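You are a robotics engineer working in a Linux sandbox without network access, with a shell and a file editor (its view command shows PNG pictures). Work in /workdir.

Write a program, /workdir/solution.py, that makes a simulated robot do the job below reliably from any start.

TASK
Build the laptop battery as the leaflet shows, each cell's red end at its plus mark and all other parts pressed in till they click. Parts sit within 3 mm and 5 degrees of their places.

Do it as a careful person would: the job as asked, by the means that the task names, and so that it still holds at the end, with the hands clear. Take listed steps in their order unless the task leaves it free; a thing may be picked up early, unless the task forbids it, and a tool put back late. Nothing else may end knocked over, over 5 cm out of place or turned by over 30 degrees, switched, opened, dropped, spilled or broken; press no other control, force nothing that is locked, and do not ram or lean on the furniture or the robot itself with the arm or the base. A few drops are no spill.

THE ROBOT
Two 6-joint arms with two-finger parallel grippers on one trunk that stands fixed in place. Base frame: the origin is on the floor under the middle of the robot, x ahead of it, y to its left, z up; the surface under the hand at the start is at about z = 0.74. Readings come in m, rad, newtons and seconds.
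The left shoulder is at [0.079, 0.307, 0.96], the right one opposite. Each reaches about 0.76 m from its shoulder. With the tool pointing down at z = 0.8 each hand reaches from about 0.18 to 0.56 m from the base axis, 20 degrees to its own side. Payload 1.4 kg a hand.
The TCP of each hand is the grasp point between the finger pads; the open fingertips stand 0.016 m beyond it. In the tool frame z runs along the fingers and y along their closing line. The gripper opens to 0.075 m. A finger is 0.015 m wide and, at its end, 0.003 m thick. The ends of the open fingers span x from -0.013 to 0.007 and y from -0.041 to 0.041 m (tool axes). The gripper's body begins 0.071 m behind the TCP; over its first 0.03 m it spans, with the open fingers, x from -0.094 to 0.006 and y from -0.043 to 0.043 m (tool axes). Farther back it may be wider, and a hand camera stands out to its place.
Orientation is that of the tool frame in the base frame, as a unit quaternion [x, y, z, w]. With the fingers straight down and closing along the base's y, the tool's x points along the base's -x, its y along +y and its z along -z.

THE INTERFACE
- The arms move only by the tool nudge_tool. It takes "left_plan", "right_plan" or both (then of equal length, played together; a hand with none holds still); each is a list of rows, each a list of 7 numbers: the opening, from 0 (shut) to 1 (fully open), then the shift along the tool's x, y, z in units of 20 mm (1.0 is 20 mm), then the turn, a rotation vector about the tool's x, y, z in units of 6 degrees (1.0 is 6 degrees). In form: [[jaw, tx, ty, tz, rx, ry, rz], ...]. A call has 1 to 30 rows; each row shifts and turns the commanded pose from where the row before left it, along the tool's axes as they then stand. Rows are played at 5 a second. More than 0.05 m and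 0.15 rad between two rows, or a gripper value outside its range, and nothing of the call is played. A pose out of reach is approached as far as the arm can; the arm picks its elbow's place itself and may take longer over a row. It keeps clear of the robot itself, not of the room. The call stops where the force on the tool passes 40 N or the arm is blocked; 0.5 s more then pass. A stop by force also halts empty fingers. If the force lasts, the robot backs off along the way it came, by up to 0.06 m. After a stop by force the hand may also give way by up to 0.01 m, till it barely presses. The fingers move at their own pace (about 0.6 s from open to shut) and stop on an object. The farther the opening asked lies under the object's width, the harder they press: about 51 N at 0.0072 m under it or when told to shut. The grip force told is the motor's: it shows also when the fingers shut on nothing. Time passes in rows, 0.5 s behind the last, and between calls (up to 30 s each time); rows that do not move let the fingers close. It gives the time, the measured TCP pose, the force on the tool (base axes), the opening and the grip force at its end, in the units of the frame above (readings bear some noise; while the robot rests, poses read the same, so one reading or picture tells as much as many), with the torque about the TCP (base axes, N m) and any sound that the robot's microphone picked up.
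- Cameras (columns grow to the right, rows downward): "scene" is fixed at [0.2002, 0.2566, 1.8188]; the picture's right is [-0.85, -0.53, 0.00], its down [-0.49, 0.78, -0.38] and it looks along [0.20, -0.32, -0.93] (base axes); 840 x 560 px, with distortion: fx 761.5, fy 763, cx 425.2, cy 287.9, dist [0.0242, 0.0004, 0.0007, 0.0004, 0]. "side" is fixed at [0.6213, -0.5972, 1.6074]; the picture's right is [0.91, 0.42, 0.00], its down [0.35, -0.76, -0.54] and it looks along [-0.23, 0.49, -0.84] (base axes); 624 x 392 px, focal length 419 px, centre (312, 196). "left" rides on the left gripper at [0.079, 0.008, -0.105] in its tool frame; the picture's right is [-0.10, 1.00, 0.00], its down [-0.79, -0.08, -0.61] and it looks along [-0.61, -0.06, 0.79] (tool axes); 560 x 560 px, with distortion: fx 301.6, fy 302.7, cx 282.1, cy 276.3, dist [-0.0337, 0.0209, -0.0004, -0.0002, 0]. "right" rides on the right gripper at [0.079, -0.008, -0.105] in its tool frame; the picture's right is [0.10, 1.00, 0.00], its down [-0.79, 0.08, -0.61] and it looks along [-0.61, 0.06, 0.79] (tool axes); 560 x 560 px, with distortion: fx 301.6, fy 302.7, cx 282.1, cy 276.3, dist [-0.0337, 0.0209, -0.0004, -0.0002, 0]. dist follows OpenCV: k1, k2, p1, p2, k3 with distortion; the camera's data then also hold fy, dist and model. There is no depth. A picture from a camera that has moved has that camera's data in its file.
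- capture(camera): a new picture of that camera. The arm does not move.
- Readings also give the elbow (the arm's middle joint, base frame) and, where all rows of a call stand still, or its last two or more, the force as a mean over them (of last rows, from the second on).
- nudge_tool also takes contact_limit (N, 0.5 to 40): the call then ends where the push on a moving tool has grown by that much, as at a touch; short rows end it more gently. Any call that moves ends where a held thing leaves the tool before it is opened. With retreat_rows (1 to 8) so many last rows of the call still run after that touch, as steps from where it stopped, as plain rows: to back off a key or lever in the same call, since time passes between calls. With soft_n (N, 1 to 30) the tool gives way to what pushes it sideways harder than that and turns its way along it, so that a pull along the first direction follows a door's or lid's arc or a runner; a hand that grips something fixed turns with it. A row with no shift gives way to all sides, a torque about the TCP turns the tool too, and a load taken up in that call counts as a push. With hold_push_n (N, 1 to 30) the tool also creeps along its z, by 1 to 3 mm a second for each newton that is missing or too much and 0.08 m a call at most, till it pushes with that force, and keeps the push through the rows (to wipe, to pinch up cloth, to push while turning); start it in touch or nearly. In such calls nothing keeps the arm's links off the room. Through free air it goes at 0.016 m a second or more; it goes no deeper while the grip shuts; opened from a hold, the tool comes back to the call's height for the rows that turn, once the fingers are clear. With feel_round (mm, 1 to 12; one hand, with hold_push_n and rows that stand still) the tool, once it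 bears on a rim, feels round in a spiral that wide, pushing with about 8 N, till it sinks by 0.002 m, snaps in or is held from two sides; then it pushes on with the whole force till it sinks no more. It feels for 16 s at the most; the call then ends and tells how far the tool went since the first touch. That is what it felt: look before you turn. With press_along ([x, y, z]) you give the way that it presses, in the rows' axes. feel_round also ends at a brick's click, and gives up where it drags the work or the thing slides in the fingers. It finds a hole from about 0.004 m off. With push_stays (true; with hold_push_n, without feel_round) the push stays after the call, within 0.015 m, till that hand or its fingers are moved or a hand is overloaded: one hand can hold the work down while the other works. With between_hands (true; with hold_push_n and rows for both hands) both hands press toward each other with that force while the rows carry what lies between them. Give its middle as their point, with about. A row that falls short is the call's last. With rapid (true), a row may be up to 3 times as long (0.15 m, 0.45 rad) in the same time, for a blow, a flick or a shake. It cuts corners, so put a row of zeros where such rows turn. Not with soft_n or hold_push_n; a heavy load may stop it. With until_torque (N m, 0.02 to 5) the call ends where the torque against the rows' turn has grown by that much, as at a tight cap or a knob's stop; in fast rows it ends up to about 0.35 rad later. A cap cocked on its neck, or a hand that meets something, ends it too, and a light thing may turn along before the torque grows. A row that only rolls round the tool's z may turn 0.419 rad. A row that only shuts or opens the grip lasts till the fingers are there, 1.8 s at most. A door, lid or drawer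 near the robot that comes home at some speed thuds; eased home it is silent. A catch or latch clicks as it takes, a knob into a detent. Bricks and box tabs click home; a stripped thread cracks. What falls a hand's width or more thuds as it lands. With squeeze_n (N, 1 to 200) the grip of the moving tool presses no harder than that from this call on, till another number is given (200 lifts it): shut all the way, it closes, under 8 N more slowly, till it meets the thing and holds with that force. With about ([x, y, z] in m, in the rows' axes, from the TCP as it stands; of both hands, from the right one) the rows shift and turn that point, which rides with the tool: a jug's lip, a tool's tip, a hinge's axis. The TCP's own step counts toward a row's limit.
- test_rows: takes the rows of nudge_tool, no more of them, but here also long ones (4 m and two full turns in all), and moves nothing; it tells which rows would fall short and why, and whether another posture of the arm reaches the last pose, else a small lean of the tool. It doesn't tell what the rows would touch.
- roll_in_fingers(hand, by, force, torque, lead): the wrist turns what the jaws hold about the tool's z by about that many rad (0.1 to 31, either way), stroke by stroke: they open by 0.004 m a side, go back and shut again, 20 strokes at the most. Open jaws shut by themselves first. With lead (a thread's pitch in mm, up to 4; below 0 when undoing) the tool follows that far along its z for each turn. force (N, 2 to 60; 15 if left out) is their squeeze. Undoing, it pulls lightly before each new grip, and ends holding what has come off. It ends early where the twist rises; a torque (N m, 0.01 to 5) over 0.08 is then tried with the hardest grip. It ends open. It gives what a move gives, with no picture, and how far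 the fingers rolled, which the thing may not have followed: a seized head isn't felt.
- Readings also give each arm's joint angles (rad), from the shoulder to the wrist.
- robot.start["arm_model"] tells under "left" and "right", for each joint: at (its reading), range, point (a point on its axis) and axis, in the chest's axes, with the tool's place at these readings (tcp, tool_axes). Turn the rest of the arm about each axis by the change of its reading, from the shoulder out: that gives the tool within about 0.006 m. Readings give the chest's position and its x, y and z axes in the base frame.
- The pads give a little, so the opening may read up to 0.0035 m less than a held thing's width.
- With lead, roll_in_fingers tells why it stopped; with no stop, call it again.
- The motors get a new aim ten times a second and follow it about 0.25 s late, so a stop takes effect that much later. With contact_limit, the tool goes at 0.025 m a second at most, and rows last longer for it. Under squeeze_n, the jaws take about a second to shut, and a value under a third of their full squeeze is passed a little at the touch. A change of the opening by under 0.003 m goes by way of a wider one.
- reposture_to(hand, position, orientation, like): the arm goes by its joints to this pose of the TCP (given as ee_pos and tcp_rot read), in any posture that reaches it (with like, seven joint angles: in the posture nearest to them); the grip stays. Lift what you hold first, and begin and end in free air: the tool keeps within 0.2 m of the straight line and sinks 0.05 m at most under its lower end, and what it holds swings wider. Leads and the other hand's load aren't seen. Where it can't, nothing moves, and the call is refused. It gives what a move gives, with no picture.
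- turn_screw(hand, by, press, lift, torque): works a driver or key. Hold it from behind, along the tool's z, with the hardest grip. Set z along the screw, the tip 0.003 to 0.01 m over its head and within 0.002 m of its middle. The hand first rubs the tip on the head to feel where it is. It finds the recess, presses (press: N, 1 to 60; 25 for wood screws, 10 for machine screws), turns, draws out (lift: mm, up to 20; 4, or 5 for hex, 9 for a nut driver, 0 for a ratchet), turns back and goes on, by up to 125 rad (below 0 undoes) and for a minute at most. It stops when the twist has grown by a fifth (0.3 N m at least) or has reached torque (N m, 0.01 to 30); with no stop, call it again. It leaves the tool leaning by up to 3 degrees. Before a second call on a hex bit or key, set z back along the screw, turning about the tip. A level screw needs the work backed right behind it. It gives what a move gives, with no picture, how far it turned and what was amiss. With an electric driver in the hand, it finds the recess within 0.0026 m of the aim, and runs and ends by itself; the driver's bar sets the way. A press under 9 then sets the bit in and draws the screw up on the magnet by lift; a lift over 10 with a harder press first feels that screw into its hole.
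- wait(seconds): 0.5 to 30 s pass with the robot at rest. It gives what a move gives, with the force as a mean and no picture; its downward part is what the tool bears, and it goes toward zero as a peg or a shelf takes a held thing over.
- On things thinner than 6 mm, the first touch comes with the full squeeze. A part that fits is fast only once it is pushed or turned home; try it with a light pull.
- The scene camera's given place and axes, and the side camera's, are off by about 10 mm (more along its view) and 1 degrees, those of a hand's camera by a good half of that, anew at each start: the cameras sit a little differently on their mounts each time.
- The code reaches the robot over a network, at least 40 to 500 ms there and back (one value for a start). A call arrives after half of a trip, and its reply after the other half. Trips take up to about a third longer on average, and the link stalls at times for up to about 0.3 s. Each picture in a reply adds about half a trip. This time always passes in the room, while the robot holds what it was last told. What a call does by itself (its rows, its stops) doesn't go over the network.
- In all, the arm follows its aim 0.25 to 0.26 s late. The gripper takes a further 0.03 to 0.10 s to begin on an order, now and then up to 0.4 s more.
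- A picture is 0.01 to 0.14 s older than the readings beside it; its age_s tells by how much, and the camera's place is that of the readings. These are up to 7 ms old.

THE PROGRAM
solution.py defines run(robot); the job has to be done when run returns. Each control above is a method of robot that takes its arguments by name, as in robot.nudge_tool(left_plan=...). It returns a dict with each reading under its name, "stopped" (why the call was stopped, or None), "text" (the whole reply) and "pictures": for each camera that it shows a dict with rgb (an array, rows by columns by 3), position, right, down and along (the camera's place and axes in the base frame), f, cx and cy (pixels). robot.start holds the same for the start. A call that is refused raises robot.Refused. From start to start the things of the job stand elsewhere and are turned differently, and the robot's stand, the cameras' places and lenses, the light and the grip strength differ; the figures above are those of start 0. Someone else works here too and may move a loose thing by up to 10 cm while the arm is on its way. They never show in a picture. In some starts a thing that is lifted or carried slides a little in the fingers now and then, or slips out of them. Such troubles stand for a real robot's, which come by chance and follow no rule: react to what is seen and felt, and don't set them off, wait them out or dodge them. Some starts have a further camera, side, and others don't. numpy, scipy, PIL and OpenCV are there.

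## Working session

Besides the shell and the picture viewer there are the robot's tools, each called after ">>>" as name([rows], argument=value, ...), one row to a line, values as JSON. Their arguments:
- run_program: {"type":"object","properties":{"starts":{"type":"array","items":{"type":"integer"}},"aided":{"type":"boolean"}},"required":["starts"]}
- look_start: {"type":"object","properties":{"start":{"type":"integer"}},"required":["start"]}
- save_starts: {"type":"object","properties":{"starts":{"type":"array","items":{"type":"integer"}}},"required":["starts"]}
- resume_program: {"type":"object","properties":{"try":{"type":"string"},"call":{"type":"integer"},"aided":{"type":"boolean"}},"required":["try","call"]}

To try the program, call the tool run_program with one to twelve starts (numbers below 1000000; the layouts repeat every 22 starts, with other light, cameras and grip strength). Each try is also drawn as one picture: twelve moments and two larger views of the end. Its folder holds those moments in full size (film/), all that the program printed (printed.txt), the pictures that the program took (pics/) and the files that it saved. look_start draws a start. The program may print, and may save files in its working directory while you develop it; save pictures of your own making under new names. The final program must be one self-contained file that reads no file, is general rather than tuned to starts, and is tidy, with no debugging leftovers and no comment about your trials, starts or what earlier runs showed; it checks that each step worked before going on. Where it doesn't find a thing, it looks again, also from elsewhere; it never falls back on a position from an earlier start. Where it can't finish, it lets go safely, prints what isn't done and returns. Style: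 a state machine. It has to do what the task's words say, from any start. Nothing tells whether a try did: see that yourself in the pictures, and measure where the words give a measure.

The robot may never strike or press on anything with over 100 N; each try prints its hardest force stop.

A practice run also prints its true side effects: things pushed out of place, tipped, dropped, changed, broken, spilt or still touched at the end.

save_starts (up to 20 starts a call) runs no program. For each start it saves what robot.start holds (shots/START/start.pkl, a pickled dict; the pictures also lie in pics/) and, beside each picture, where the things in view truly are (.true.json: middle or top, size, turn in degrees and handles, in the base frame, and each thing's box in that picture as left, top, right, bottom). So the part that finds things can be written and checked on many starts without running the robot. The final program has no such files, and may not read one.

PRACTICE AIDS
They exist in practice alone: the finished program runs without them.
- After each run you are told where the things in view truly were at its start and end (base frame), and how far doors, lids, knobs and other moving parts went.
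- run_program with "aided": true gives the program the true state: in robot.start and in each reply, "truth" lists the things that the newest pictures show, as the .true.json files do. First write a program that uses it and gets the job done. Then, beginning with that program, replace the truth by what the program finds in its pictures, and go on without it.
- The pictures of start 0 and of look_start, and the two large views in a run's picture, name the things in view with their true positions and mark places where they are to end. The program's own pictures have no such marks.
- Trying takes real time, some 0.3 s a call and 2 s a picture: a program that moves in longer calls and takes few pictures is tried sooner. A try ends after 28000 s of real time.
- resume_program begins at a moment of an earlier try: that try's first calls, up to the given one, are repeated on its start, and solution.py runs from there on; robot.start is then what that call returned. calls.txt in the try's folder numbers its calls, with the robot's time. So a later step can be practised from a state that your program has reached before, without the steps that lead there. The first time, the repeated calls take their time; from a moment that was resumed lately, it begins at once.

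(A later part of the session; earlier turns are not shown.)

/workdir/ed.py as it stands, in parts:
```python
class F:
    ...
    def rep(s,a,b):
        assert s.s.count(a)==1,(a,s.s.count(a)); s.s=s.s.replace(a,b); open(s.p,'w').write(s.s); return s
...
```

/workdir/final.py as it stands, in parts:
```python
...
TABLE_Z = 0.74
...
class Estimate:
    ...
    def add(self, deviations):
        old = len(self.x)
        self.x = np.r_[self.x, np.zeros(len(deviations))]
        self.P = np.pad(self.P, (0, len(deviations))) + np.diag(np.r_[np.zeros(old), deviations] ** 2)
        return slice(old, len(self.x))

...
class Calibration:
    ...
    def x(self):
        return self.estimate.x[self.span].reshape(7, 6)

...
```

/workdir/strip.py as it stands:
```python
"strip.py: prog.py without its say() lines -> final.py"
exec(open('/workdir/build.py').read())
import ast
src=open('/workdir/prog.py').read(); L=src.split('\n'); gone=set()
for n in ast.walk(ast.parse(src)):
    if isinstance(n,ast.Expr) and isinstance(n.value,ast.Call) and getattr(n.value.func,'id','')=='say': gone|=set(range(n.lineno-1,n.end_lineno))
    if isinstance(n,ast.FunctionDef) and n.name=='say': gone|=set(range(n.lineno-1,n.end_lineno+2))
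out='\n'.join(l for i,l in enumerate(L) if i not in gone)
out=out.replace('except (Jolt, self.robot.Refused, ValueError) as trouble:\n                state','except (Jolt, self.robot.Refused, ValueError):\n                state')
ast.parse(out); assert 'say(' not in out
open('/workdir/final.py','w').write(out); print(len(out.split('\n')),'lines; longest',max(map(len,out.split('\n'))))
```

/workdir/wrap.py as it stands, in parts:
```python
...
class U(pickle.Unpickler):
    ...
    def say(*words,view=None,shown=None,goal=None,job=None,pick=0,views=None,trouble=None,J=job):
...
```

```bash
cd /workdir && sed -n 330,822p src/m_job.py
```

```text
        along, turn, pitch = choices(alongs, turns, np.arange(-36, 37, 6))
        frame = self.tray.pose @ seat.pose
        R = pointing(yaw_of(frame) / DEGREE + turn, pitch)
        poses = pose(R, apply(frame, np.c_[along, 0 * along, height + 0 * along])) @ pose(None, -fingertip(R))
        cost = 0.25 * abs(pitch) + 100 * abs(along) + self.around().cost(shifted(poses, UP * 3 * MM), finger_points(opening), 1.5 * MM)
        change = 14 * np.minimum(np.linalg.norm(R - self.arm.pose[:3, :3], axis=(1, 2)), 1)
        costs = np.array([cost + reach_cost(arm, poses, shifted(poses, UP * 0.04)) + (change if arm is self.arm else 20) for arm in self.arms])
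        if not np.isfinite(costs.min()):
            raise Jolt("out of reach")
        hand, best = np.unravel_index(costs.argmin(), costs.shape)
        in_tray = inv(self.tray.pose) @ poses[best]
        self.use(self.arms[hand])
        self.arm.jaw = opening / FULL_OPENING
        over = pose(poses[best, :3, :3], (*poses[best, :2, 3], max(poses[best, 2, 3], frame[2, 3]) + 0.028))
        if gap(self.arm.pose, over)[0] > 0.025 or gap(self.arm.pose, over)[1] > 0.15:
            self.travel(over)
            self.look([] if seat in self.fitted else [(seat.kind.shape, frame)])
        return self.tray.pose @ in_tray

    def tap(self, seat, along, forces):
        """Press on the seat's part with the shut fingertips, harder and harder till it clicks; gives how high it stands."""
        fast = self.ear.fast
        T = self.stand_over(seat, [along], seat.kind.size[2] / 2, 0.0, range(0, 360, 30 if seat.kind is LID else 180))
        arm, tip = self.arm, fingertip(T)
        arm.line(shifted(T, UP * (min(seat.kind.rim, 8 * MM) + 4 * MM)))
        if arm.opening > 2 * MM:
            arm.set_opening(0)
        arm.line(shifted(T, UP * 5 * MM), 0.004, push=(0, 0, 0))
        if np.linalg.norm((apply(arm.pose, tip) - apply(T, tip))[:2]) > 1.5 * MM:
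            arm.settle(shifted(T, UP * 6 * MM), COARSE * [1, 1, 2, 1, 1, 1], tip, 2)
        arm.line(T, 0.003, push=-UP)
        for force in forces:
            arm.play(arm.joints([T]) * 2, [-UP * force] * 2)
            say("  tap", force, (apply(arm.pose, tip) - apply(T, tip)) * 1e3)
            if self.ear.fast > fast:
                break
        height = (apply(arm.pose, tip) - apply(T, tip))[2]
        arm.play(arm.joints([T]) * 2, [-UP * force / 2, 0 * UP])
        self.tray.loosen(0.7 * MM, 0.3 * DEGREE)
        self.rise(0.02)
        say("  tapped")
        return height

    def square(self, seat):
        """Pinch the lid and the tray under it together: their sides come flush, and the lid drops over the parts."""
        T = self.stand_over(seat, (0, -0.025, 0.025, -0.05, 0.05), 3.5 * MM - seat.pose[2, 3], 0.072)
        self.arm.line(T, 0.006)
        self.arm.settle(T, COARSE, tries=2)
        self.arm.set_opening(0, 6)
        say("  pinched", self.arm.opening)
        self.arm.set_opening(0.072)
        self.tray.loosen(1.5 * MM, 0.6 * DEGREE)
        self.rise(0.04)

    def unclicked(self):
        """How many of the fitted parts have popped loose, going by the sounds."""
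        return sum(seat.kind is not CELL for seat in self.fitted) - self.ear.fast

    def press_again(self, last, spare=0):
        """Press on the fitted parts, those nearest to a seat first, till as many have clicked as should, and some to spare."""
        kinds = [seat.kind for seat in self.fitted]
        open_to_view = self.fitted[kinds.index(LID) if LID in kinds else 0:]
        near = sorted((seat for seat in open_to_view if seat.kind is not CELL), key=last.distance)
        for seat, force in [(seat, force) for force in (7, 9, 9) for seat in near]:
            for _ in range(3):
                pops = self.ear.pops
                if self.unclicked() + spare > 0:
                    say("  again", seat.kind.name, seat.pose[1, 3] * 1e3)
                    self.tap(seat, 0, [force])
                if self.ear.pops == pops:
                    break


class Job(Workplace):
    """The state machine. Each state is a method that returns the next state, or None at the end."""

    def __init__(self, robot):
        super().__init__(robot)
        self.seats, self.way, self.lost_at = list(LEAFLET), None, None
        self.tries = self.attempts = self.jolts = self.pops = self.bias = self.trim = 0
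        self.handled = self.suspect = False

    def run(self, state):
        while state:
            say("STATE", state.__name__, job=self)
            try:
                state = state()
            except GiveUp as reason:
                print(f"Giving up: {reason}.")
                state = self.abandon
            except (Jolt, self.robot.Refused, ValueError) as trouble:
                say("  JOLT", repr(trouble), trouble=trouble)
                state = self.recover

    def survey(self):
        """Find the tray, calibrate each arm on it and look over the table."""
        T, share = find_tray(View(self.robot.start["pictures"]["scene"]), 0.7)
        guess, views = np.r_[T[:2, 3] if share > 0.55 else (0.42, 0.0), TABLE_Z], []
        for first, arm in zip((True, False), self.arms[::-1]):
            self.use(arm)
            self.lock_on(guess, first)
            self.calibrate()
            guess = np.r_[self.jig.pose[:2, 3], TABLE_Z]
            for x, y in SWEEP:
                T = self.vantage(arm, guess + (x, SIDES[arm.hand] * y, 0), 0.28 if y < 0.4 else 0.32, ahead=guess[0] + 0.14)
                if T is not None:
                    self.travel(T)
                    views.append(self.look())
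        say("  views", views=views)
        self.table = Table(views, self.jig.pose)
        kinds = [seat.kind for seat in self.seats]
        self.table.racks &= ~covered(self.spot_parts(LID, views, 1, LID.rests), self.table.grid, 5 * MM)
        for kind in dict.fromkeys(kind for kind in kinds if kind is not LID):
            self.spot_parts(kind, views, kinds.count(kind), kind.rests[:1])
        self.table.carve(views, [(part.kind.shape, part.pose) for part in self.loose])
        return self.choose

    def choose(self):
        """Pick the part, the arm and the grip for the next seat."""
        if self.unclicked() > 0 and not any(part.askew for part in self.loose):
            return self.mend
        if not self.seats:
            return self.finish
        seat, self.tries, self.pick, self.lost_at = self.seats[0], self.tries + 1, None, None
        if self.tries > 40:
            raise GiveUp(f"the {seat.kind.name} would not go in")
        bound = 300.0
        for part in [part for part in self.loose if part.askew] or self.loose:
            for arm in sorted(self.arms, key=lambda arm: arm is not self.arm) if part.kind is seat.kind else ():
                change = 3 * (arm is not self.arm)
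                pick = Pick(arm, part, seat, self.tray.pose, self.around(part), bound - change)
                if pick.cost < bound - change:
                    self.pick, bound = pick, pick.cost + change
        for part in self.loose if bound > 5 * DETOUR else ():
            flat = abs(part.pose[2, 2]) < 0.8 or part.kind.size[2] < part.kind.size[:2].min()
            if part.kind is seat.kind and not part.doubtful and not part.askew and (flat or not self.pick):
                rake = min((Rake(arm, part, self.around(part)) for arm in self.arms), key=lambda rake: rake.cost)
                self.pick, bound = (rake, rake.cost) if rake.cost < bound else (self.pick, bound)
        say("  pick", pick=self.pick)
        return self.approach if self.pick else self.search

    def sweep(self, points, height=0.27):
        """Look at points of the table in turn, till a new part of the kind that is needed shows; true if one does."""
        kind, views = self.seats[0].kind, []
        for number, point in enumerate(points):
            view = self.look_at(point, height, 40 * (-1) ** (number + self.tries))
            if view:
                views = views[-3:] + [view.without([(part.kind.shape, part.pose) for part in self.loose if part.kind is kind])]
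                for part in self.spot_parts(kind, views, 1, kind.rests) if number else ():
                    part.pose = part.pose @ toppling(kind, part.pose, point)
                    return True
        return False

    def search(self):
        """Look for a part of the kind that is needed, round the place where one was lost."""
        if self.lost_at is not None and self.sweep([self.lost_at] * 2):
            return self.choose
        return self.search_tray if self.handled or self.demand < 1 else self.search_table

    def search_tray(self):
        """Look whether such a part has fallen on the tray, or into one of its seats."""
        kind = self.seats[0].kind
        T = self.stray(kind)
        if T is None:
            return self.search_table
        self.tries += 1
        for seat, way in [(seat, way) for seat in self.seats if seat.kind is kind and self.tries < 12 for way in seat.ways]:
            offset = inv(self.tray.pose @ way) @ T
            if misfit(kind, offset) < 7 * MM and offset[2, 2] > 0.9:
                self.seats.insert(0, self.seats.pop(self.seats.index(seat)))
                self.way = way
                self.stand_over(seat, [0], 0.01, 0.03)
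                return self.check
        self.loose.append(Part(kind, T, askew=True))
        return self.choose

    def search_table(self):
        """Follow the hunches, then look all over the table; if that is in vain, be content with less likeness the next time."""
        for hunch in [hunch for hunch in self.hunches if hunch.kind is self.seats[0].kind and not hunch.snags]:
            hunch.snags += 1
            if self.sweep([hunch.pose[:3, 3]] * 2, 0.18):
                return self.choose
        middle = self.jig.pose[:3, 3]
        near = middle if self.lost_at is None else self.lost_at
        points = [middle + (x, side * y, 0) for x, y in SWEEP for side in (1, -1) if y < 0.4]
        if not self.sweep(sorted(points, key=lambda point: np.linalg.norm(point - near))):
            self.demand, self.tries = 0.75 * self.demand, self.tries + 4
        return self.choose

    def lose(self, place):
        """Strike the part that was to be picked off the list, and seek it round that place."""
        self.loose, self.hold, self.lost_at = [part for part in self.loose if part is not self.pick.part], None, place
        return self.search

    def approach(self):
        """Bring the open hand over the part and make sure that it is still there."""
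        pick, before = self.pick, self.pick.part.pose
        self.use(pick.arm)
        self.arm.jaw = pick.opening / FULL_OPENING
        self.mark.put(before, 5 * MM, 5 * DEGREE)
        above = self.vantage(pick.arm, before[:3, 3], 0.17) if pick.blind else None
        self.travel(backed(before @ pick.grip, 0.05) if above is None else above)
        if not self.locate(0.015):
            self.failures.append(before @ pick.grip)
            self.mistaken += [pick.part] if pick.part.kind.pale else []
            self.demand *= 0.85 if pick.part.askew else 1
            return self.lose(before[:3, 3])
        moved, turned = gap(before, pick.part.pose)
        if moved > 0.01 or turned > 12 * DEGREE:
            return self.choose
        return self.draw_near if isinstance(pick, Rake) else self.grip

    def grip(self):
        """Lower the fingers round the part, shut them and lift it."""
        arm, pick, part = self.arm, self.pick, self.pick.part
        clear = (part.kind.size[2] - part.kind.lift + 7 * MM) / -(part.pose @ pick.grip)[2, 2]
        if pick.blind:
            self.travel(backed(part.pose @ pick.grip, 0.05))
        arm.line(backed(part.pose @ pick.grip, clear))
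        if not pick.blind and not self.locate():
            self.failures.append(part.pose @ pick.grip)
            arm.line(backed(arm.pose, 0.04))
            return self.lose(part.pose[:3, 3])
        goal = shifted(part.pose @ pick.grip, UP * self.trim)
        arm.settle(backed(goal, clear), COARSE, tries=2)
        arm.line(goal, 0.004)
        arm.settle(goal, COARSE, tries=2)
        if gap(arm.pose, goal)[0] > 7 * MM:
            raise Jolt("the fingers do not get round the part")
        arm.relax()
        arm.settle(goal, 2 * COARSE, tries=1)
        arm.set_opening(0, 5)
        arm.set_opening(0)
        say("  gripped", arm.opening, untwist(inv(goal) @ arm.pose) * ([1e3] * 3 + [57.3] * 3))
        if part.askew and self.unclicked() < 0:
            return self.leave_in_tray
        return self.lift if self.holding() else self.let_lie

    def lift(self):
        """Try whether what is gripped comes up, and see how it sits in the fingers."""
        arm, pick, part, start = self.arm, self.pick, self.pick.part, self.arm.pose
        self.rise(0.014, (0, 0, 0))
        say("  lifted", (arm.pose - start)[:3, 3] * 1e3, arm.force)
        if arm.pose[2, 3] < start[2, 3] + (3 if part.kind is LID else 6) * MM:
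            arm.line(start, push=(0, 0, 0))
            return self.let_lie
        seen = inv(start) @ part.pose
        across = seen[:3, pick.axis]
        seen = pose(rot(np.cross(across * np.sign(across[1]), (0, 1, 0)))) @ shifted(seen, (0, 0, -0.012))
        self.hold = inv(shifted(seen, (0, -seen[1, 3], 0.011 if part.kind is CELL else 0.012)))
        self.loose.remove(part)
        self.handled, self.suspect, self.trim = True, self.suspect or abs(part.pose[2, 2]) < 0.8, 0
        self.rise(0.016)
        if part.askew and (self.unclicked() < 0 or self.tray_follows(start)):
            arm.line(start, 0.003, push=(0, 0, 0))
            return self.leave_in_tray
        if pick.blind or self.watch_hold() > (1.25 + 0.5 * self.tries) * SLIDE:
            self.failures.append(start)
            return self.set_down
        return self.carry if pick.direct and not part.askew else self.set_down

    def let_lie(self):
        """Open the fingers again, which have shut on nothing or on something that is fast; grip lower or higher next time."""
        part = self.pick.part
        part.snags, self.trim = part.snags + 1, np.clip(self.trim + (1.5 if self.holding() else -2) * MM, -4 * MM, 3 * MM)
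        self.arm.set_opening(self.pick.opening)
        self.arm.line(backed(self.arm.pose, 0.04))
        self.failures.append(part.pose @ self.pick.grip)
        if part.snags < 3 - part.doubtful:
            return self.choose
        self.mistaken, self.trim = self.mistaken + [part] * part.kind.pale, 0
        return self.lose(part.pose[:3, 3])

    def leave_in_tray(self):
        """Let go of a part that has turned out to be fast in the tray: it is home, or it is one that was fitted before."""
        part, seat = self.pick.part, self.seats[0]
        self.loose = [other for other in self.loose if other is not part]
        self.arm.relax()
        self.let_go(part.kind.slack, 0.03)
        self.tray.loosen(2 * MM, DEGREE)
        if gap(part.pose, self.tray.pose @ seat.pose)[0] < 0.012:
            return self.check if seat.kind is CELL else self.tick_off
        return self.search_table

    def draw_near(self):
        """Rake a part nearer that cannot be gripped where it lies."""
        arm, rake = self.arm, self.pick
        T, place = rake.part.pose @ rake.grip, rake.part.pose[:3, 3]
        self.travel(shifted(T, UP * 0.03))
        arm.line(shifted(T, UP * 0.012))
        arm.settle(shifted(T, UP * 0.01), COARSE, tries=2)
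        arm.line(shifted(T, -UP * 2 * MM), 0.003, push=-UP)
        say("  landed", (arm.pose - T)[:3, 3] * 1e3, arm.force)
        way = [shifted(T, share * rake.way - UP * 2 * MM) for share in np.linspace(0, 1, 20)]
        arm.play(arm.joints(way), [-1.5 * UP] * len(way))
        say("  raked", (arm.pose - T)[:3, 3] * 1e3, arm.force)
        arm.line(shifted(arm.pose, UP * 0.01 - 0.1 * rake.way), 0.004)
        self.rise(0.03)
        self.tries += 2
        return self.lose(place + 0.7 * rake.way)

    def carry(self):
        """Take the part over its seat."""
        seat = self.seats[0]
        costs = seating_costs(self.arm, seat, self.tray.pose, self.hold[None], self.around())[0]
        if costs.min() > 3 * DETOUR:
            return self.set_down
        self.way, self.attempts, self.pops = seat.ways[costs.argmin()] @ pose(None, (self.bias, 0, 0)), 0, self.ear.pops
        self.travel(shifted(self.tray.pose @ self.way @ self.hold, UP * (seat.kind.rim + 0.02)))
        return self.insert if self.watch_hold() < SLIDE else self.set_down

    def insert(self):
        """Aim the part at its seat and let it in; where it catches on the rim, feel for the opening."""
        arm, kind = self.arm, self.seats[0].kind
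        self.attempts += 1
        hover = max(kind.rim + 2 * MM, kind.drop)
        arm.line(shifted(self.tray.pose @ self.way @ self.hold, UP * (hover + 5 * MM)), 0.006)
        if self.watch_hold() > SLIDE:
            return self.set_down
        if self.attempts > 4:
            return self.judge_side
        goal = self.tray.pose @ self.way
        arm.line(shifted(goal @ self.hold, UP * (hover + MM)), 0.004)
        arm.settle(shifted(goal @ self.hold, UP * hover), FINE, inv(self.hold)[:3, 3], 3)
        say("  settled", goal=goal)
        self.tray.loosen(1.5 * MM, 0.6 * DEGREE)
        if kind.drop > kind.rim or self.sinks(goal):
            return self.release
        miss = (inv(goal) @ self.held_pose())[:2, 3]
        along, across = (-np.sign(miss[k] + 1e-9) * goal[:3, k] * [1, 1, 0] for k in (0, 1))
        ways = [across, along, -across, -along] if abs(miss[1]) > 0.4 * abs(miss[0]) else [along, across, -along, -across]
        return self.release if self.rub(goal, ways[:2 * self.attempts]) else self.insert

    def judge_side(self):
        """A part of nearly square section that keeps catching on the rim may be lying on its side."""
        kind = self.seats[0].kind
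        if self.suspect and kind.square:
            self.hold, self.pick.rest = inv(pose(kind.rests[1])) @ self.hold, kind.rests[1]
        self.suspect = not self.suspect
        return self.set_down

    def release(self):
        """Let the part go in its seat."""
        kind = self.seats[0].kind
        self.arm.relax()
        height = (self.held_pose() - self.tray.pose @ self.way)[2, 3]
        if kind.drop < kind.rim and height > kind.drop + 3.5 * MM and self.unclicked() >= 0:
            return self.insert
        self.let_go(kind.slack, max(kind.size[2] - kind.lift + 0.014, 0.02))
        return self.check

    def set_down(self):
        """Stand the part on a free spot of the mat, to be gripped anew."""
        arm, part = self.arm, self.pick.part
        spot = free_spot(self.pick, self.hold, self.seats[0], self.arms, self.tray.pose, self.around())
        if spot is None:
            raise GiveUp(f"there is no room to put the {part.kind.name} down")
        self.travel(shifted(spot @ self.hold, UP * 0.03))
        self.watch_hold()
        arm.line(shifted(spot @ self.hold, UP * 0.008))
        landed = self.lower(spot, -4 * MM)
        arm.relax()
        if self.held_pose()[2, 3] > spot[2, 3] + landed + 1.5 * MM:
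            self.lower(spot, landed - 1.5 * MM)
        left = self.held_pose()
        self.let_go(0.01, 0.03)
        self.loose.append(Part(part.kind, pose(spot[:3, :3], (*left[:2, 3], spot[2, 3]))))
        return self.choose

    def check(self):
        """See that the part stands in its seat."""
        seat = self.seats[0]
        if seat.kind in (CELL, LID):
            return self.check_cell if seat.kind is CELL else self.check_lid
        sure, offset = self.inspect(seat)
        if self.unclicked() < 0:
            return self.tick_off
        return self.press if sure > SURE / 2 and np.linalg.norm(offset[:2, 3]) < 6 * MM + abs(offset[2, 3]) else self.take_back

    def check_cell(self):
        """A cell does not click: in doubt, feel whether it lies as low as it should."""
        seat = self.seats[0]
        sure, offset = self.inspect(seat)
        if sure > 1.4 * SURE and misfit(CELL, offset) < 3 * MM:
            return self.tick_off
        if self.tap(seat, 0, (4, 7)) > 3.5 * MM:
            return self.take_back
        sure, offset = self.inspect(seat)
        return self.tick_off if sure > SURE / 2 and misfit(CELL, offset) < 4.5 * MM else self.search_tray

    def check_lid(self):
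        """Square the lid on the tray; if an end stays up, it is to be put on a little farther that way."""
        seat = self.seats[0]
        self.inspect(seat)
        for _ in range(2):
            self.square(seat)
            offset = self.inspect(seat)[1]
            if proud(LID, offset) < 4 * MM:
                return self.tick_off if self.unclicked() < 0 else self.take_back if self.unclicked() > 0 else self.press
        if abs(offset[2, 0]) * LID.size[0] > 3 * MM:
            self.bias = np.clip(self.bias + 0.6 * MM * np.sign(offset[2, 0]), -1.2 * MM, 1.2 * MM)
        return self.take_back

    def press(self):
        """Press the part in till it clicks."""
        seat, fast = self.seats[0], self.ear.fast
        end = min(max(seat.kind.size[0] / 2 - 0.012, 0), 0.06)
        for along, forces in ((0, (6, 11, 16)), (-end, (8, 16)), (end, (8, 16)), (0, (12, 24))):
            self.tap(seat, along, forces)
            if self.ear.fast > fast or self.unclicked() < 0:
                return self.tick_off
            self.inspect(seat)
        if self.ear.pops > self.pops and seat.kind is not LID:
            self.press_again(seat, 1)
        return self.tick_off if self.unclicked() < 0 else self.judge_way_up

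    def judge_way_up(self):
        """A part that will not click may be the wrong way up, if it has lain on its side or has failed before."""
        kind, T = self.seats[0].kind, self.tray.pose @ self.way
        if self.suspect and kind.size[kind.long] < WIDEST and not kind.directed:
            view = self.look([(kind.shape, T)])
            upright, turned = (fit_part(view, kind, U, self.bodies())[0] for U in (T, T @ kind.flip))
            self.way = self.way @ kind.flip if turned > 0.9 * upright or kind.square else self.way
        self.suspect = not self.suspect
        return self.take_back

    def mend(self):
        """Press in again what has popped loose."""
        self.press_again(self.fitted[-1])
        if self.unclicked() > 0:
            print("A part was heard to pop loose, but none clicked when pressed again.")
            self.ear.snaps += self.unclicked()
        return self.choose

    def take_back(self):
        """Count a part that is not home as loose again."""
        kind = self.seats[0].kind
        T = self.stray(kind) if kind is CELL else None
        self.loose.append(Part(kind, shifted(self.tray.pose @ self.way, UP * 3 * MM) if T is None else T, askew=True))
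        return self.choose

    def tick_off(self):
        self.fitted.append(self.seats.pop(0))
        self.tries, self.bias, self.failures, self.mistaken, self.demand = 0, 0, [], [], 1.0
        self.handled = self.suspect = False
        return self.choose

    def recover(self):
        """Go on after a move that was stopped."""
        self.jolts += 1
        if self.jolts > 40 or self.table is None:
            raise GiveUp("the arm keeps being stopped")
        if self.hold is not None and not self.holding():
            return self.lose(self.arm.pose[:3, 3])
        picking = self.pick and self.pick.part in self.loose
        self.failures += [self.pick.part.pose @ self.pick.grip if picking else self.arm.pose] * 2
        if self.hold is None and self.arm.jaw == 0 and self.arm.opening > 2 * MM:
            self.arm.set_opening(self.arm.opening + 0.01)
        self.rise(0.03)
        return self.choose if self.hold is None else self.set_down

    def abandon(self):
        """Put down what is held, take the hand away and tell what is left to do."""
        print("Not done:", ", ".join(seat.kind.name for seat in self.seats))
        for step in (self.set_down, self.put_on_tray, self.park):
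            try:
                if self.hold is not None or step == self.park:
                    step()
            except (GiveUp, Jolt, self.robot.Refused, ValueError) as trouble:
                print(f"While letting go: {trouble}.")
        return None

    def put_on_tray(self):
        """With no room elsewhere, lay the held part on the tray over its seat."""
        goal = self.tray.pose @ self.seats[0].pose
        goal = pose(self.held_pose()[:3, :3], goal[:3, 3])
        self.travel(shifted(goal @ self.hold, UP * 0.04))
        self.lower(goal, self.seats[0].kind.rim)
        self.let_go(0.01, 0.04)

    def finish(self):
        self.park()
        print("The battery is built.")
        return None


def say(*words, **more):
    pass


def run(robot):
    job = Job(robot)
    job.run(job.survey)
```

```bash
cd /workdir && grep -n "base" src/h_arm.py src/a_base.py src/g_cal.py | head -20; sed -n 60,200p src/a_base.py; cat ed.py
```

```text
src/h_arm.py:110:        """T, drawn toward the arm's base as far as it must be to leave the elbow so much bent and the joints that much room."""
src/h_arm.py:111:        inward, distances = unit((self.kin.base - T[:3, 3]) * [1, 1, 0]), np.arange(0, 0.12, 0.005)
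src/h_arm.py:234:        """Bring a point of the tool to its place at T, within the allowed shifts and turns (base axes).
src/a_base.py:129:        self.base = P[0]
src/a_base.py:171:        d = w - self.base

def apply(T, P):
    return np.asarray(P, float) @ T[:3, :3].T + T[:3, 3]


def placed(poses, points):
    return points @ poses[..., :3, :3].swapaxes(-1, -2) + poses[..., None, :3, 3]


def shifted(T, d):
    return pose(T[..., :3, :3], T[..., :3, 3] + np.asarray(d, float))


def twist(x):
    return pose(rot(x[3:]), x[:3])


def untwist(T):
    return np.r_[T[:3, 3], rotvec(T[:3, :3])]


def doubt(*sizes):
    """The covariance of a pose from three deviations in mm and three in degrees."""
    return np.diag((np.array(sizes, float) * ([MM] * 3 + [DEGREE] * 3)) ** 2)


def carry(T):
    """The matrix that takes a small motion (shift, turn) from the frame T into the frame that T is given in."""
    R, out = T[:3, :3], np.zeros((6, 6))
    out[:3, :3] = out[3:, 3:] = R
    out[:3, 3:] = np.cross(T[:3, 3], R.T).T
    return out


def yaw_of(T):
    return math.atan2(T[1, 0], T[0, 0])


def wrap(a, period=2 * math.pi):
    return (a + period / 2) % period - period / 2


def gap(A, B):
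    """Distance and angle between two poses."""
    return np.linalg.norm(A[:3, 3] - B[:3, 3]), np.linalg.norm(rotvec(A[:3, :3].T @ B[:3, :3]))


def blend(A, B, s):
    turn = rotvec(A[:3, :3].T @ B[:3, :3])
    return pose(A[:3, :3] @ rot(s * turn), A[:3, 3] + s * (B[:3, 3] - A[:3, 3]))


class Kinematics:
    """Forward and inverse kinematics of one arm, from robot.start["arm_model"]."""

    JOINTS = [0, 1, 3, 4, 5, 6]

    def __init__(self, model, chest):
        pick = self.JOINTS
        self.at = np.array(model["at"])[pick]
        self.low, self.high = np.array(model["range"])[pick].T
        self.points = apply(chest, np.array(model["point"])[pick])
        self.axes = unit(np.array(model["axis"])[pick] @ chest[:3, :3].T)
        u, _, vt = np.linalg.svd(np.array(model["tool_axes"]).T)
        self.tool = chest @ pose(u @ vt, model["tcp"])
        P, A = self.points, self.axes
        along = np.linalg.lstsq(np.c_[A[4], -A[5]], P[5] - P[4], rcond=None)[0]
        wrist = P[5] + along[1] * A[5]
        self.wrist_in_tool = apply(inv(self.tool), wrist)
        self.base = P[0]
        out = unit(np.cross(A[1], UP))
        self.azimuth = math.atan2(out[1], out[0])
        flat = [complex((p - P[0]) @ out, p[2]) for p in (P[1], P[2], P[3], wrist)]
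        self.shoulder = flat[0]
        self.links = np.diff(flat)
        self.straight = self.at[2] - np.angle(self.links[0] / self.links[1])
        self.low[2] = self.straight + 0.19
        self.lean = math.asin(self.tool[:3, 2] @ A[1])
        self.heading = complex(self.tool[:3, 2] @ out, self.tool[2, 2])
        self.heading /= abs(self.heading)
        self.lean_sign = np.sign(np.cross(A[4], self.tool[:3, 2]) @ A[1])
        self.roll_sign = np.sign(A[5] @ self.tool[:3, 2])
        self.roll = math.atan2(A[1] @ self.tool[:3, 0], A[1] @ self.tool[:3, 1])

    def frames(self, q):
        """The motion of each link away from the model's posture."""
        T, out = np.eye(4), []
        for p, a, d in zip(self.points, self.axes, q - self.at):
            R = rot(a * d)
            T = T @ pose(R, p - R @ p)
            out.append(T)
        return out

    def forward(self, q):
        return self.frames(q)[-1] @ self.tool

    def jacobian(self, q):
        frames = self.frames(q)
        tip = (frames[-1] @ self.tool)[:3, 3]
        axes = np.array([F[:3, :3] @ a for F, a in zip(frames, self.axes)])
        points = np.array([apply(F, p) for F, p in zip(frames, self.points)])
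        return np.c_[np.cross(axes, tip - points), axes].T

    def room(self, q):
        """How far (rad) joint angles are from the nearest limit."""
        return np.minimum(q - self.low, self.high - q).min(-1)

    def solve(self, T):
        """Joint angles for a stack of poses; the elbow is straight for those that are too far."""
        R = T[..., :3, :3]
        w = R @ self.wrist_in_tool + T[..., :3, 3]
        d = w - self.base
        azimuth = np.arctan2(d[..., 1], d[..., 0])
        out = np.stack([np.cos(azimuth), np.sin(azimuth), 0 * azimuth], -1)
        side = np.stack([-np.sin(azimuth), np.cos(azimuth), 0 * azimuth], -1)
        z = R[..., 2]
        heading = (z * out).sum(-1) + 1j * z[..., 2]
        turn = heading / np.maximum(abs(heading), 1e-9) / self.heading
        reach = np.hypot(d[..., 0], d[..., 1]) + 1j * w[..., 2] - turn * self.links[2] - self.shoulder
        a, b = abs(self.links[:2])
        cosine = (abs(reach) ** 2 - a * a - b * b) / (2 * a * b)
        bend = np.arccos(np.clip(cosine, -1, 1))
        upper = np.angle(reach) + np.arctan2(b * np.sin(bend), a + b * np.cos(bend))
        first = wrap(np.angle(self.links[0]) - upper)
        second = wrap(np.angle(self.links[1]) - upper + bend)
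        lean = np.arcsin(np.clip((z * side).sum(-1), -1, 1))
        roll = np.arctan2((side * R[..., 0]).sum(-1), (side * R[..., 1]).sum(-1))
        q = self.at + np.stack([self.axes[0, 2] * (azimuth - self.azimuth), first, second - first,
                                wrap(-np.angle(turn) - second), self.lean_sign * (lean - self.lean),
                                self.roll_sign * (roll - self.roll)], -1)
        q[..., 5] = wrap(q[..., 5])
        return q

    def inverse(self, T):
        """Joint angles for one pose, polished on the full model."""
        q = self.solve(T)
        if self.room(q) > 0:
            now = self.forward(q)
            miss = np.r_[T[:3, 3] - now[:3, 3], rotvec(T[:3, :3] @ now[:3, :3].T)]
            q = q + np.linalg.solve(self.jacobian(q), miss)
        return q
class F:
    def __init__(s,name): s.p='/workdir/src/%s.py'%name; s.s=open(s.p).read()
    def rep(s,a,b):
        assert s.s.count(a)==1,(a,s.s.count(a)); s.s=s.s.replace(a,b); open(s.p,'w').write(s.s); return s
    def between(s,a,b,new):
        assert s.s.count(a)==1,(a,s.s.count(a)); i=s.s.index(a); j=s.s.index(b,i) if b else len(s.s); s.s=s.s[:i]+new+s.s[j:]; open(s.p,'w').write(s.s); return s
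```

```bash
cd /workdir && python - <<'E'
from ed import F
j=F('m_job')
j.rep("""        guess, views = np.r_[T[:2, 3] if share > 0.55 else (0.42, 0.0), TABLE_Z], []
""","""        before_chest = np.mean([arm.kin.base for arm in self.arms], 0) + (0.34, 0, 0)
        guess, views = np.r_[(T[:3, 3] if share > 0.55 else before_chest)[:2], TABLE_Z], []
""")
j.rep("""        self.handled = self.suspect = False

    def run(self, state):""","""        self.handled = self.suspect = False
        self.troubles = (Jolt, robot.Refused, ValueError, cv2.error)

    def run(self, state):""")
j.rep("""            except (Jolt, self.robot.Refused, ValueError) as trouble:
                say(""","""            except self.troubles as trouble:
                say(""")
j.rep("except (GiveUp, Jolt, self.robot.Refused, ValueError) as trouble:","except (GiveUp, *self.troubles) as trouble:")
a=F('a_base')
a.s='''"""Builds the laptop battery of the leaflet, part by part, as a state machine (see Job at the end).

The arms first learn their own faults by looking at the tray from many postures. Each part is then found with a hand
camera by matching a drawn model of it, gripped, measured in the fingers, let into its seat and pressed till it is heard
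to click.
"""
'''+a.s
open(a.p,'w').write(a.s)
s=open('strip.py').read()
s=s.replace("'except (Jolt, self.robot.Refused, ValueError) as trouble:\\n                state','except (Jolt, self.robot.Refused, ValueError):\\n                state'","'except self.troubles as trouble:\\n                state','except self.troubles:\\n                state'")
open('strip.py','w').write(s)
E
python strip.py; grep -n "self.troubles" final.py; python -m pyflakes final.py 2>&1 | head; awk 'length>140{print FILENAME": "FNR": "length}' final.py; cat wrap.py | head -80
```

```text
2458 lines; longest 151
2057:        self.troubles = (Jolt, robot.Refused, ValueError, cv2.error)
2066:            except self.troubles:
2437:            except (GiveUp, *self.troubles) as trouble:
python3.13: No module named pyflakes
final.py: 864: 151
final.py: 1565: 144
final.py: 1651: 141
final.py: 1867: 143
final.py: 1986: 143
exec(open('/workdir/dev.py').read())
import os,traceback
STOP=eval(open('/workdir/opts.txt').read())
class Stop(Exception): pass
class P(pickle.Pickler):
    def persistent_id(s,o):
        if isinstance(o,Rec): return 'robot'
        if isinstance(o,Kind): return ('k',ALLK.index(o))
        if isinstance(o,Seat): return ('s',LEAFLET.index(o))
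class U(pickle.Unpickler):
    def persistent_load(s,i): return s.robot if i=='robot' else ALLK[i[1]] if i[0]=='k' else LEAFLET[i[1]]
def loadjob(path,robot=None):
    import gzip
    u=U(gzip.open(path,'rb')); u.robot=robot; job=u.load()
    job.bias=getattr(job,'bias',0); job.trim=getattr(job,'trim',0)
    if not hasattr(job,'ear'):
        job.ear=Ear(); job.ear.snaps=sum(x.kind is not CELL for x in job.fitted); job.pops=0; job.table.clutter=job.table.mat&False
        for a in job.arms: a.ear=job.ear; a.kin.straight=a.kin.low[2]-0.12; a.kin.low[2]+=0.07
        for p in job.loose:
            if p.kind is TAB: p.pose=p.pose@pose(rot_z(np.pi/2))
    for p in job.loose+([job.pick.part] if job.pick else []): p.doubtful=getattr(p,'doubtful',False); p.snags=getattr(p,'snags',0)
    if job.pick and not hasattr(job.pick,'blind'): job.pick.blind=False
    job.suspect=getattr(job,'suspect',False); job.hunches=getattr(job,'hunches',[]); job.handled=getattr(job,'handled',False)
    if job.pick and not hasattr(job.pick,'rest'): job.pick.rest=np.eye(3)
    if job.pick and hasattr(job.pick,'width') and not hasattr(job.pick,'axis'): job.pick.axis=int(abs(job.pick.part.kind.size-job.pick.width).argmin())
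    if STOP.get('table'):
        job.table,loose=pickle.load(open(STOP['table'],'rb')); job.loose=[Part(ALLK[k],T) for k,T in loose if ALLK[k] in [x.kind for x in job.seats]]
    return job
def run(robot):
    import gzip
    robot=Rec(robot); log=open('log.txt','w'); t0=time.time(); S=type('S',(),{})(); S.view=None; S.heard=0; os.makedirs('o',exist_ok=True); os.makedirs('j',exist_ok=True)
    state='survey'
    if STOP.get('resume'):
        run_,n=STOP['resume']; f=sorted(glob.glob('/workdir/runs/%s*/j/%04d_*.pkl'%(run_,n)))[0]; job=loadjob(f,robot); state=f.split('/')[-1][5:-4]; robot.n=n
    else: job=Job(robot)
    def fmt(w):
        if isinstance(w,np.ndarray): return '['+' '.join('%.*f'%(1 if abs(w).max()>1.2 else 3,x) for x in w.ravel())+']'
        return '%.3g'%w if isinstance(w,(float,np.floating)) else str(w)
    def say(*words,view=None,shown=None,goal=None,job=None,pick=0,views=None,trouble=None,J=job):
        if isinstance(trouble,ValueError): traceback.print_exc(file=log); print('VALUEERROR')
        words=list(words); A=J.arm
        if view is not None:
            S.view=view
            if J.table is None: return
            words.append('pic%d'%robot.n)
            if STOP.get('truth') and J.seats:
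                k=J.seats[0].kind; c=A.pose[:2,3]
                words+=[(t['centre'],t['yaw'],t['tilt']) for t in robot.last.get('truth',[]) if k.name.split()[-1] in t['name'] and np.linalg.norm(np.array(t['centre'][:2])-c)<0.05]
        if shown is not None:
            im=overlay(S.view,shown+J.bodies(J.pick and J.pick.part),2); cv2.imwrite('o/%04d.jpg'%robot.n,im[100:900,160:960,::-1],[1,85])
        if goal is not None and J.hold is not None: words+=[mmdeg(inv(goal)@J.held_pose()),'F',A.force]
        if job is not None:
            words+=['call',robot.n,'real%.0f cpu%.0f'%(time.time()-t0,time.process_time()),len(J.fitted),J.seats[0].kind.name if J.seats else '']
            if words[1] in ('search_tray','choose','carry','set_down','search','check','press','insert','grip'):
                with gzip.open('j/%04d_%s.pkl'%(robot.n,words[1]),'wb',1) as f: P(f).dump(J)
            if len(J.fitted)>=STOP.get('n',99) or time.time()-t0>STOP.get('time',1e9): raise Stop
        if pick:
            T=pick.part.pose@pick.grip; z=T[:3,2]; words+=[pick.arm.hand,pick.cost,'DRAG' if isinstance(pick,Rake) else 'direct' if pick.direct else 'STAGED',pick.part.pose[:3,3],'yaw %.0f'%np.degrees(yaw_of(pick.part.pose)),'tilt %.0f'%np.degrees(np.arccos(min(1,-z[2]))),'toolyaw %.0f'%(np.degrees(np.arctan2(T[1,1],T[0,1]))-90),'open %.1f w %.1f'%(pick.opening*1e3,getattr(pick,'width',0)*1e3),'along %.0f'%(apply(pick.grip,[.001,0,.013])[0]*1e3)]
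        if views is not None:
            vs=[]
            for v in views:
                import copy; v=copy.copy(v); v.tone=v.tone.astype(np.float16); vs.append(v)
            if STOP.get('views'): pickle.dump(dict(views=vs,jig=J.jig.pose),open('survey.pkl','wb'))
        if robot.sounds: words+=['HEARD']+robot.sounds; robot.sounds=[]
        print(*map(fmt,words),file=log,flush=True)
    prog.say=say
    job.ear.snaps-=0
    if STOP.get('deaf'):
        hear=Ear.hear; left=[1]
        def deaf(self,reply):
            if left and 'snap' in (reply.get('heard') or ''): left.pop(); return
            hear(self,reply)
        Ear.hear=deaf
    todo=list(STOP.get('drop',[])); real=Job.carry
    def carry(self):
        name=self.seats[0].kind.name[:4]
        if len(self.fitted) in todo: name=len(self.fitted)
        if name not in todo: return real(self)
        todo.remove(name); A=self.arm
        if STOP.get('over')==2:
```

```bash
cd /workdir && cat > unused.py <<'E'
import ast,re,collections
src=open('final.py').read(); tree=ast.parse(src)
# unused locals
for f in ast.walk(tree):
    if isinstance(f,ast.FunctionDef):
        st=collections.Counter(); ld=set()
        for n in ast.walk(f):
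            if isinstance(n,ast.Name):
                if isinstance(n.ctx,ast.Store): st[n.id]+=1
                else: ld.add(n.id)
        for a in f.args.args:
            if a.arg not in ld and a.arg!='self': print('arg',f.name,a.arg)
        for k in st:
            if k not in ld and k!='_': print('local',f.name,k)
names=[n.name for n in ast.walk(tree) if isinstance(n,(ast.FunctionDef,ast.ClassDef))]
for n in tree.body:
    if isinstance(n,ast.Assign):
        for t in n.targets:
            names+=[x.id for x in ast.walk(t) if isinstance(x,ast.Name)]
for n in set(names):
    if len(re.findall(r'\b'+n+r'\b',src))<2: print('name',n)
attrs=collections.Counter(); used=set()
for n in ast.walk(tree):
    if isinstance(n,ast.Attribute):
        if isinstance(n.ctx,ast.Store): attrs[n.attr]+=1
        else: used.add(n.attr)
print([a for a in attrs if a not in used])
E
python unused.py; for n in 864 1565 1651 1867 1986; do sed -n ${n}p final.py; done; grep -n "#" final.py | grep -v "# ---" | head -30; grep -n "open(\|import \|print(" final.py
```

```text
['force']
        ground = cv2.GaussianBlur(np.float32(np.where(face[:, None] < 0, ground.reshape(-1, 3), np.sqrt(colour + 4))).reshape(seen.shape), (3, 3), 0.8)
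        self.cost = (0.25 * abs(pitch) + 0.02 * np.maximum(abs(pitch) - 30, 0) ** 2 + abs(skew) * (0.3 + 6 * run) + 0.8 * abs(lean) + 55 * scoop
    spots, cost = spots[k], cost[k] + sum(weight * around.crowding(placed(spots[k], body), room) for weight, room in ((3, 0.03), (12, 0.01)))
            parts += [Part(kind, table.resting(kind, T), doubtful=sure < 2 * least) for sure, T in found[:count - len(parts)] if sure > demand]
        costs = np.array([cost + reach_cost(arm, poses, shifted(poses, UP * 0.04)) + (change if arm is self.arm else 20) for arm in self.arms])
7:import copy
8:import math
10:import cv2
11:import numpy as np
12:from scipy.spatial.transform import Rotation
2064:                print(f"Giving up: {reason}.")
2399:            print("A part was heard to pop loose, but none clicked when pressed again.")
2432:        print("Not done:", ", ".join(seat.kind.name for seat in self.seats))
2438:                print(f"While letting go: {trouble}.")
2451:        print("The battery is built.")
```

```bash
cd /workdir && grep -n "\.force\b" src/*.py wrap.py | cut -c1-160; grep -n -B2 -A3 "ground = cv2.GaussianBlur" src/*.py; grep -n -A3 "self.cost = (0.25" src/*.py;  grep -n -B2 -A2 "spots, cost = spots\[k\]" src/*.py; sed -n 1,110p src/h_arm.py
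```

```text
src/h_arm.py:92:        self.force = np.zeros(3)
src/h_arm.py:128:        self.opening, self.force = reply[self.hand + "_opening"], np.array(reply[self.hand + "_force"])
src/m_job.py:574:        say("  lifted", (arm.pose - start)[:3, 3] * 1e3, arm.force)
src/m_job.py:624:        say("  landed", (arm.pose - T)[:3, 3] * 1e3, arm.force)
src/m_job.py:627:        say("  raked", (arm.pose - T)[:3, 3] * 1e3, arm.force)
wrap.py:51:        if goal is not None and J.hold is not None: words+=[mmdeg(inv(goal)@J.held_pose()),'F',A.force]
src/f_see.py-189-    if others:
src/f_see.py-190-        _, face, colour = cast(view, others, view.sights(uv.reshape(-1, 2)))
src/f_see.py:191:        ground = cv2.GaussianBlur(np.float32(np.where(face[:, None] < 0, ground.reshape(-1, 3), np.sqrt(colour + 4))).reshape(seen.shape), (3, 3), 0.8)
src/f_see.py-192-    clear = np.float32(view.clear(uv))
src/f_see.py-193-    standing = clear * np.minimum(((seen - ground) ** 2).sum(2), 16)
src/f_see.py-194-    layers = clear[..., None] * np.dstack([(seen * seen).sum(2), -2 * seen, clear])
src/k_plan.py:139:        self.cost = (0.25 * abs(pitch) + 0.02 * np.maximum(abs(pitch) - 30, 0) ** 2 + abs(skew) * (0.3 + 6 * run) + 0.8 * abs(lean) + 55 * scoop
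src/k_plan.py-140-                     + 40 * abs(along) / run + 1.2 * np.maximum(12 - (self.opening - self.width) / MM, 0) + 5 * (axis != 1))
src/k_plan.py-141-        self.rests, self.stands = np.tile(levelled(P[:3, :3]), (len(axis), 1, 1)), np.full(len(axis), upright)
src/k_plan.py-142-        if not upright:
src/k_plan.py-223-    if not k.any():
src/k_plan.py-224-        return None
src/k_plan.py:225:    spots, cost = spots[k], cost[k] + sum(weight * around.crowding(placed(spots[k], body), room) for weight, room in ((3, 0.03), (12, 0.01)))
src/k_plan.py-226-    grips, onward, next_grips = Grips(kind, pose(pick.rest, UP * TABLE_Z)), np.full(len(spots), 3 * DETOUR), 0 * spots + hold
src/k_plan.py-227-    upright = pick.rest[2, 2] > 0.9


class Friction:
    """How far the joints rest from their aims: a Kalman filter.

    For each joint an offset and a friction, both with a part that goes with the load; and a shift of the
    whole aim that wanders with the way commanded."""

    GUESS = np.array([[0, -1, -1.5, -0.5, 0, 0], [0, -0.1, 0, 0, 0, 0], [3.8, 6, 5.8, 6.3, 4.8, 5], [0, 1.05, 0.5, 0, 0, 0]]) * 1e-3
    PRIOR = np.array([[1, 2, 2, 1.5, 1, 1], [0, 0.3, 0.3, 1, 1, 0], [1, 2, 2, 1.5, 1, 1], [0, 0.3, 0.3, 1, 1, 0]]) * 1e-3
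    SCATTER = np.array([1.0, 2.8, 2.0, 1.4, 2.0, 2.2]) * 1e-3
    WANDER, RANGE = 1.3 * MM, 25 * MM

    def __init__(self, calibration):
        self.kin, self.load = calibration.kin, calibration.load
        self.x = np.r_[self.GUESS.ravel(), np.zeros(3)]
        self.P = np.diag(np.r_[self.PRIOR.ravel(), [self.WANDER] * 3] ** 2)

    def slope(self, q, way):
        load = self.load(q)
        return np.hstack([np.diag(f) for f in (np.ones(6), load, way, way * abs(load))]
                         + [-np.linalg.inv(self.kin.jacobian(q))[:, :3]])

    def lead(self, q, way):
        return self.slope(q, way) @ self.x

    def travel(self, distance):
        keep = np.r_[np.ones(24), [math.exp(-distance / self.RANGE)] * 3]
        self.x *= keep
        self.P = self.P * np.outer(keep, keep) + np.diag(1 - keep ** 2) * self.WANDER ** 2

    def learn(self, q, aim, way):
        """Take in where the joints came to rest; way is 0 for those that were not drawn along."""
        k = way != 0
        H = self.slope(q, way)[k]
        S = H @ self.P @ H.T + np.diag(self.SCATTER[k] ** 2)
        miss = (aim - q)[k] - H @ self.x
        if k.any() and miss @ np.linalg.solve(S, miss) < 30:
            gain = self.P @ H.T @ np.linalg.inv(S)
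            self.x += gain @ miss
            self.P -= gain @ S @ gain.T


# ---------------------------------------------------------------- the arms

BEAM_FRONT, BEAM_TOP, BEAM_MARGIN = 0.147, 0.854, 0.019
HULL = MM * np.array([(x, side * y, z) for side in (-1, 1)
                      for x, y, z in ((-91, 59, -66), (3, 50, -66), (-90, 64, -94), (4, 80, -104), (89, 18, -129))])
SIGHT = MM * np.linspace((69, 0, -105), (15, 0, 20), 8)


def beam_gap(P):
    """How much nearer sets of points (the last axis but one) may come to the beam that carries the arms."""
    return np.hypot(np.maximum(P[..., 0] - BEAM_FRONT, 0), np.maximum(P[..., 2] - BEAM_TOP, 0)).min(-1) - BEAM_MARGIN


class Jolt(Exception):
    """A move was stopped by the robot, or could not be made."""


class Ear:
    """Counts the parts that were heard to snap in and to pop loose."""

    def __init__(self):
        self.snaps = self.pops = 0

    def hear(self, reply):
        heard = reply.get("heard") or ""
        self.snaps, self.pops = self.snaps + heard.count("snap"), self.pops + heard.count("pop")

    @property
    def fast(self):
        return self.snaps - self.pops


class Arm:
    """One arm. Its poses are true poses of the tool; calibration and friction turn them into rows."""

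    STIFFNESS = np.array([80.0, 80.0, 80.0, 12.0, 12.0, 12.0])

    def __init__(self, robot, hand, estimate, ear):
        start = robot.start
        self.robot, self.hand, self.ear = robot, hand, ear
        self.kin = Kinematics(start["arm_model"][hand], pose(np.array(start["chest axes"]).T, start["chest position"]))
        self.calibration = Calibration(self.kin, estimate)
        self.friction = Friction(self.calibration)
        self.told_mount = inv(self.kin.tool) @ View(start["pictures"][hand]).told
        self.mount, self.balance = self.told_mount, np.ones(3)
        self.q, self.side, self.way = self.kin.at.copy(), np.zeros(6), np.zeros(6)
        self.command = self.kin.tool.copy()
        self.jaw, self.opening = 1.0, start[hand + "_opening"]
        self.force = np.zeros(3)

    @property
    def pose(self):
        return self.calibration.true_pose(self.q, self.side)

    def room(self, T):
        """How far the joints are from their limits (rad), or the gripper from the beam (dm), at each of a stack of poses."""
        T = self.calibration.as_read(T)
        q = self.kin.solve(T)
        return np.min([self.kin.room(q - self.calibration.x[2]), q[..., 2] - self.kin.low[2] + 0.05,
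                       10 * beam_gap(placed(T, HULL)) - 0.03], 0)

    def bend(self, T):
        """How far the elbow is from straight at each of a stack of poses."""
        return self.kin.solve(self.calibration.as_read(T))[..., 2] - self.kin.straight

    def within_reach(self, T, bend=0.4, room=0.05):
        """T, drawn toward the arm's base as far as it must be to leave the elbow so much bent and the joints that much room."""
```

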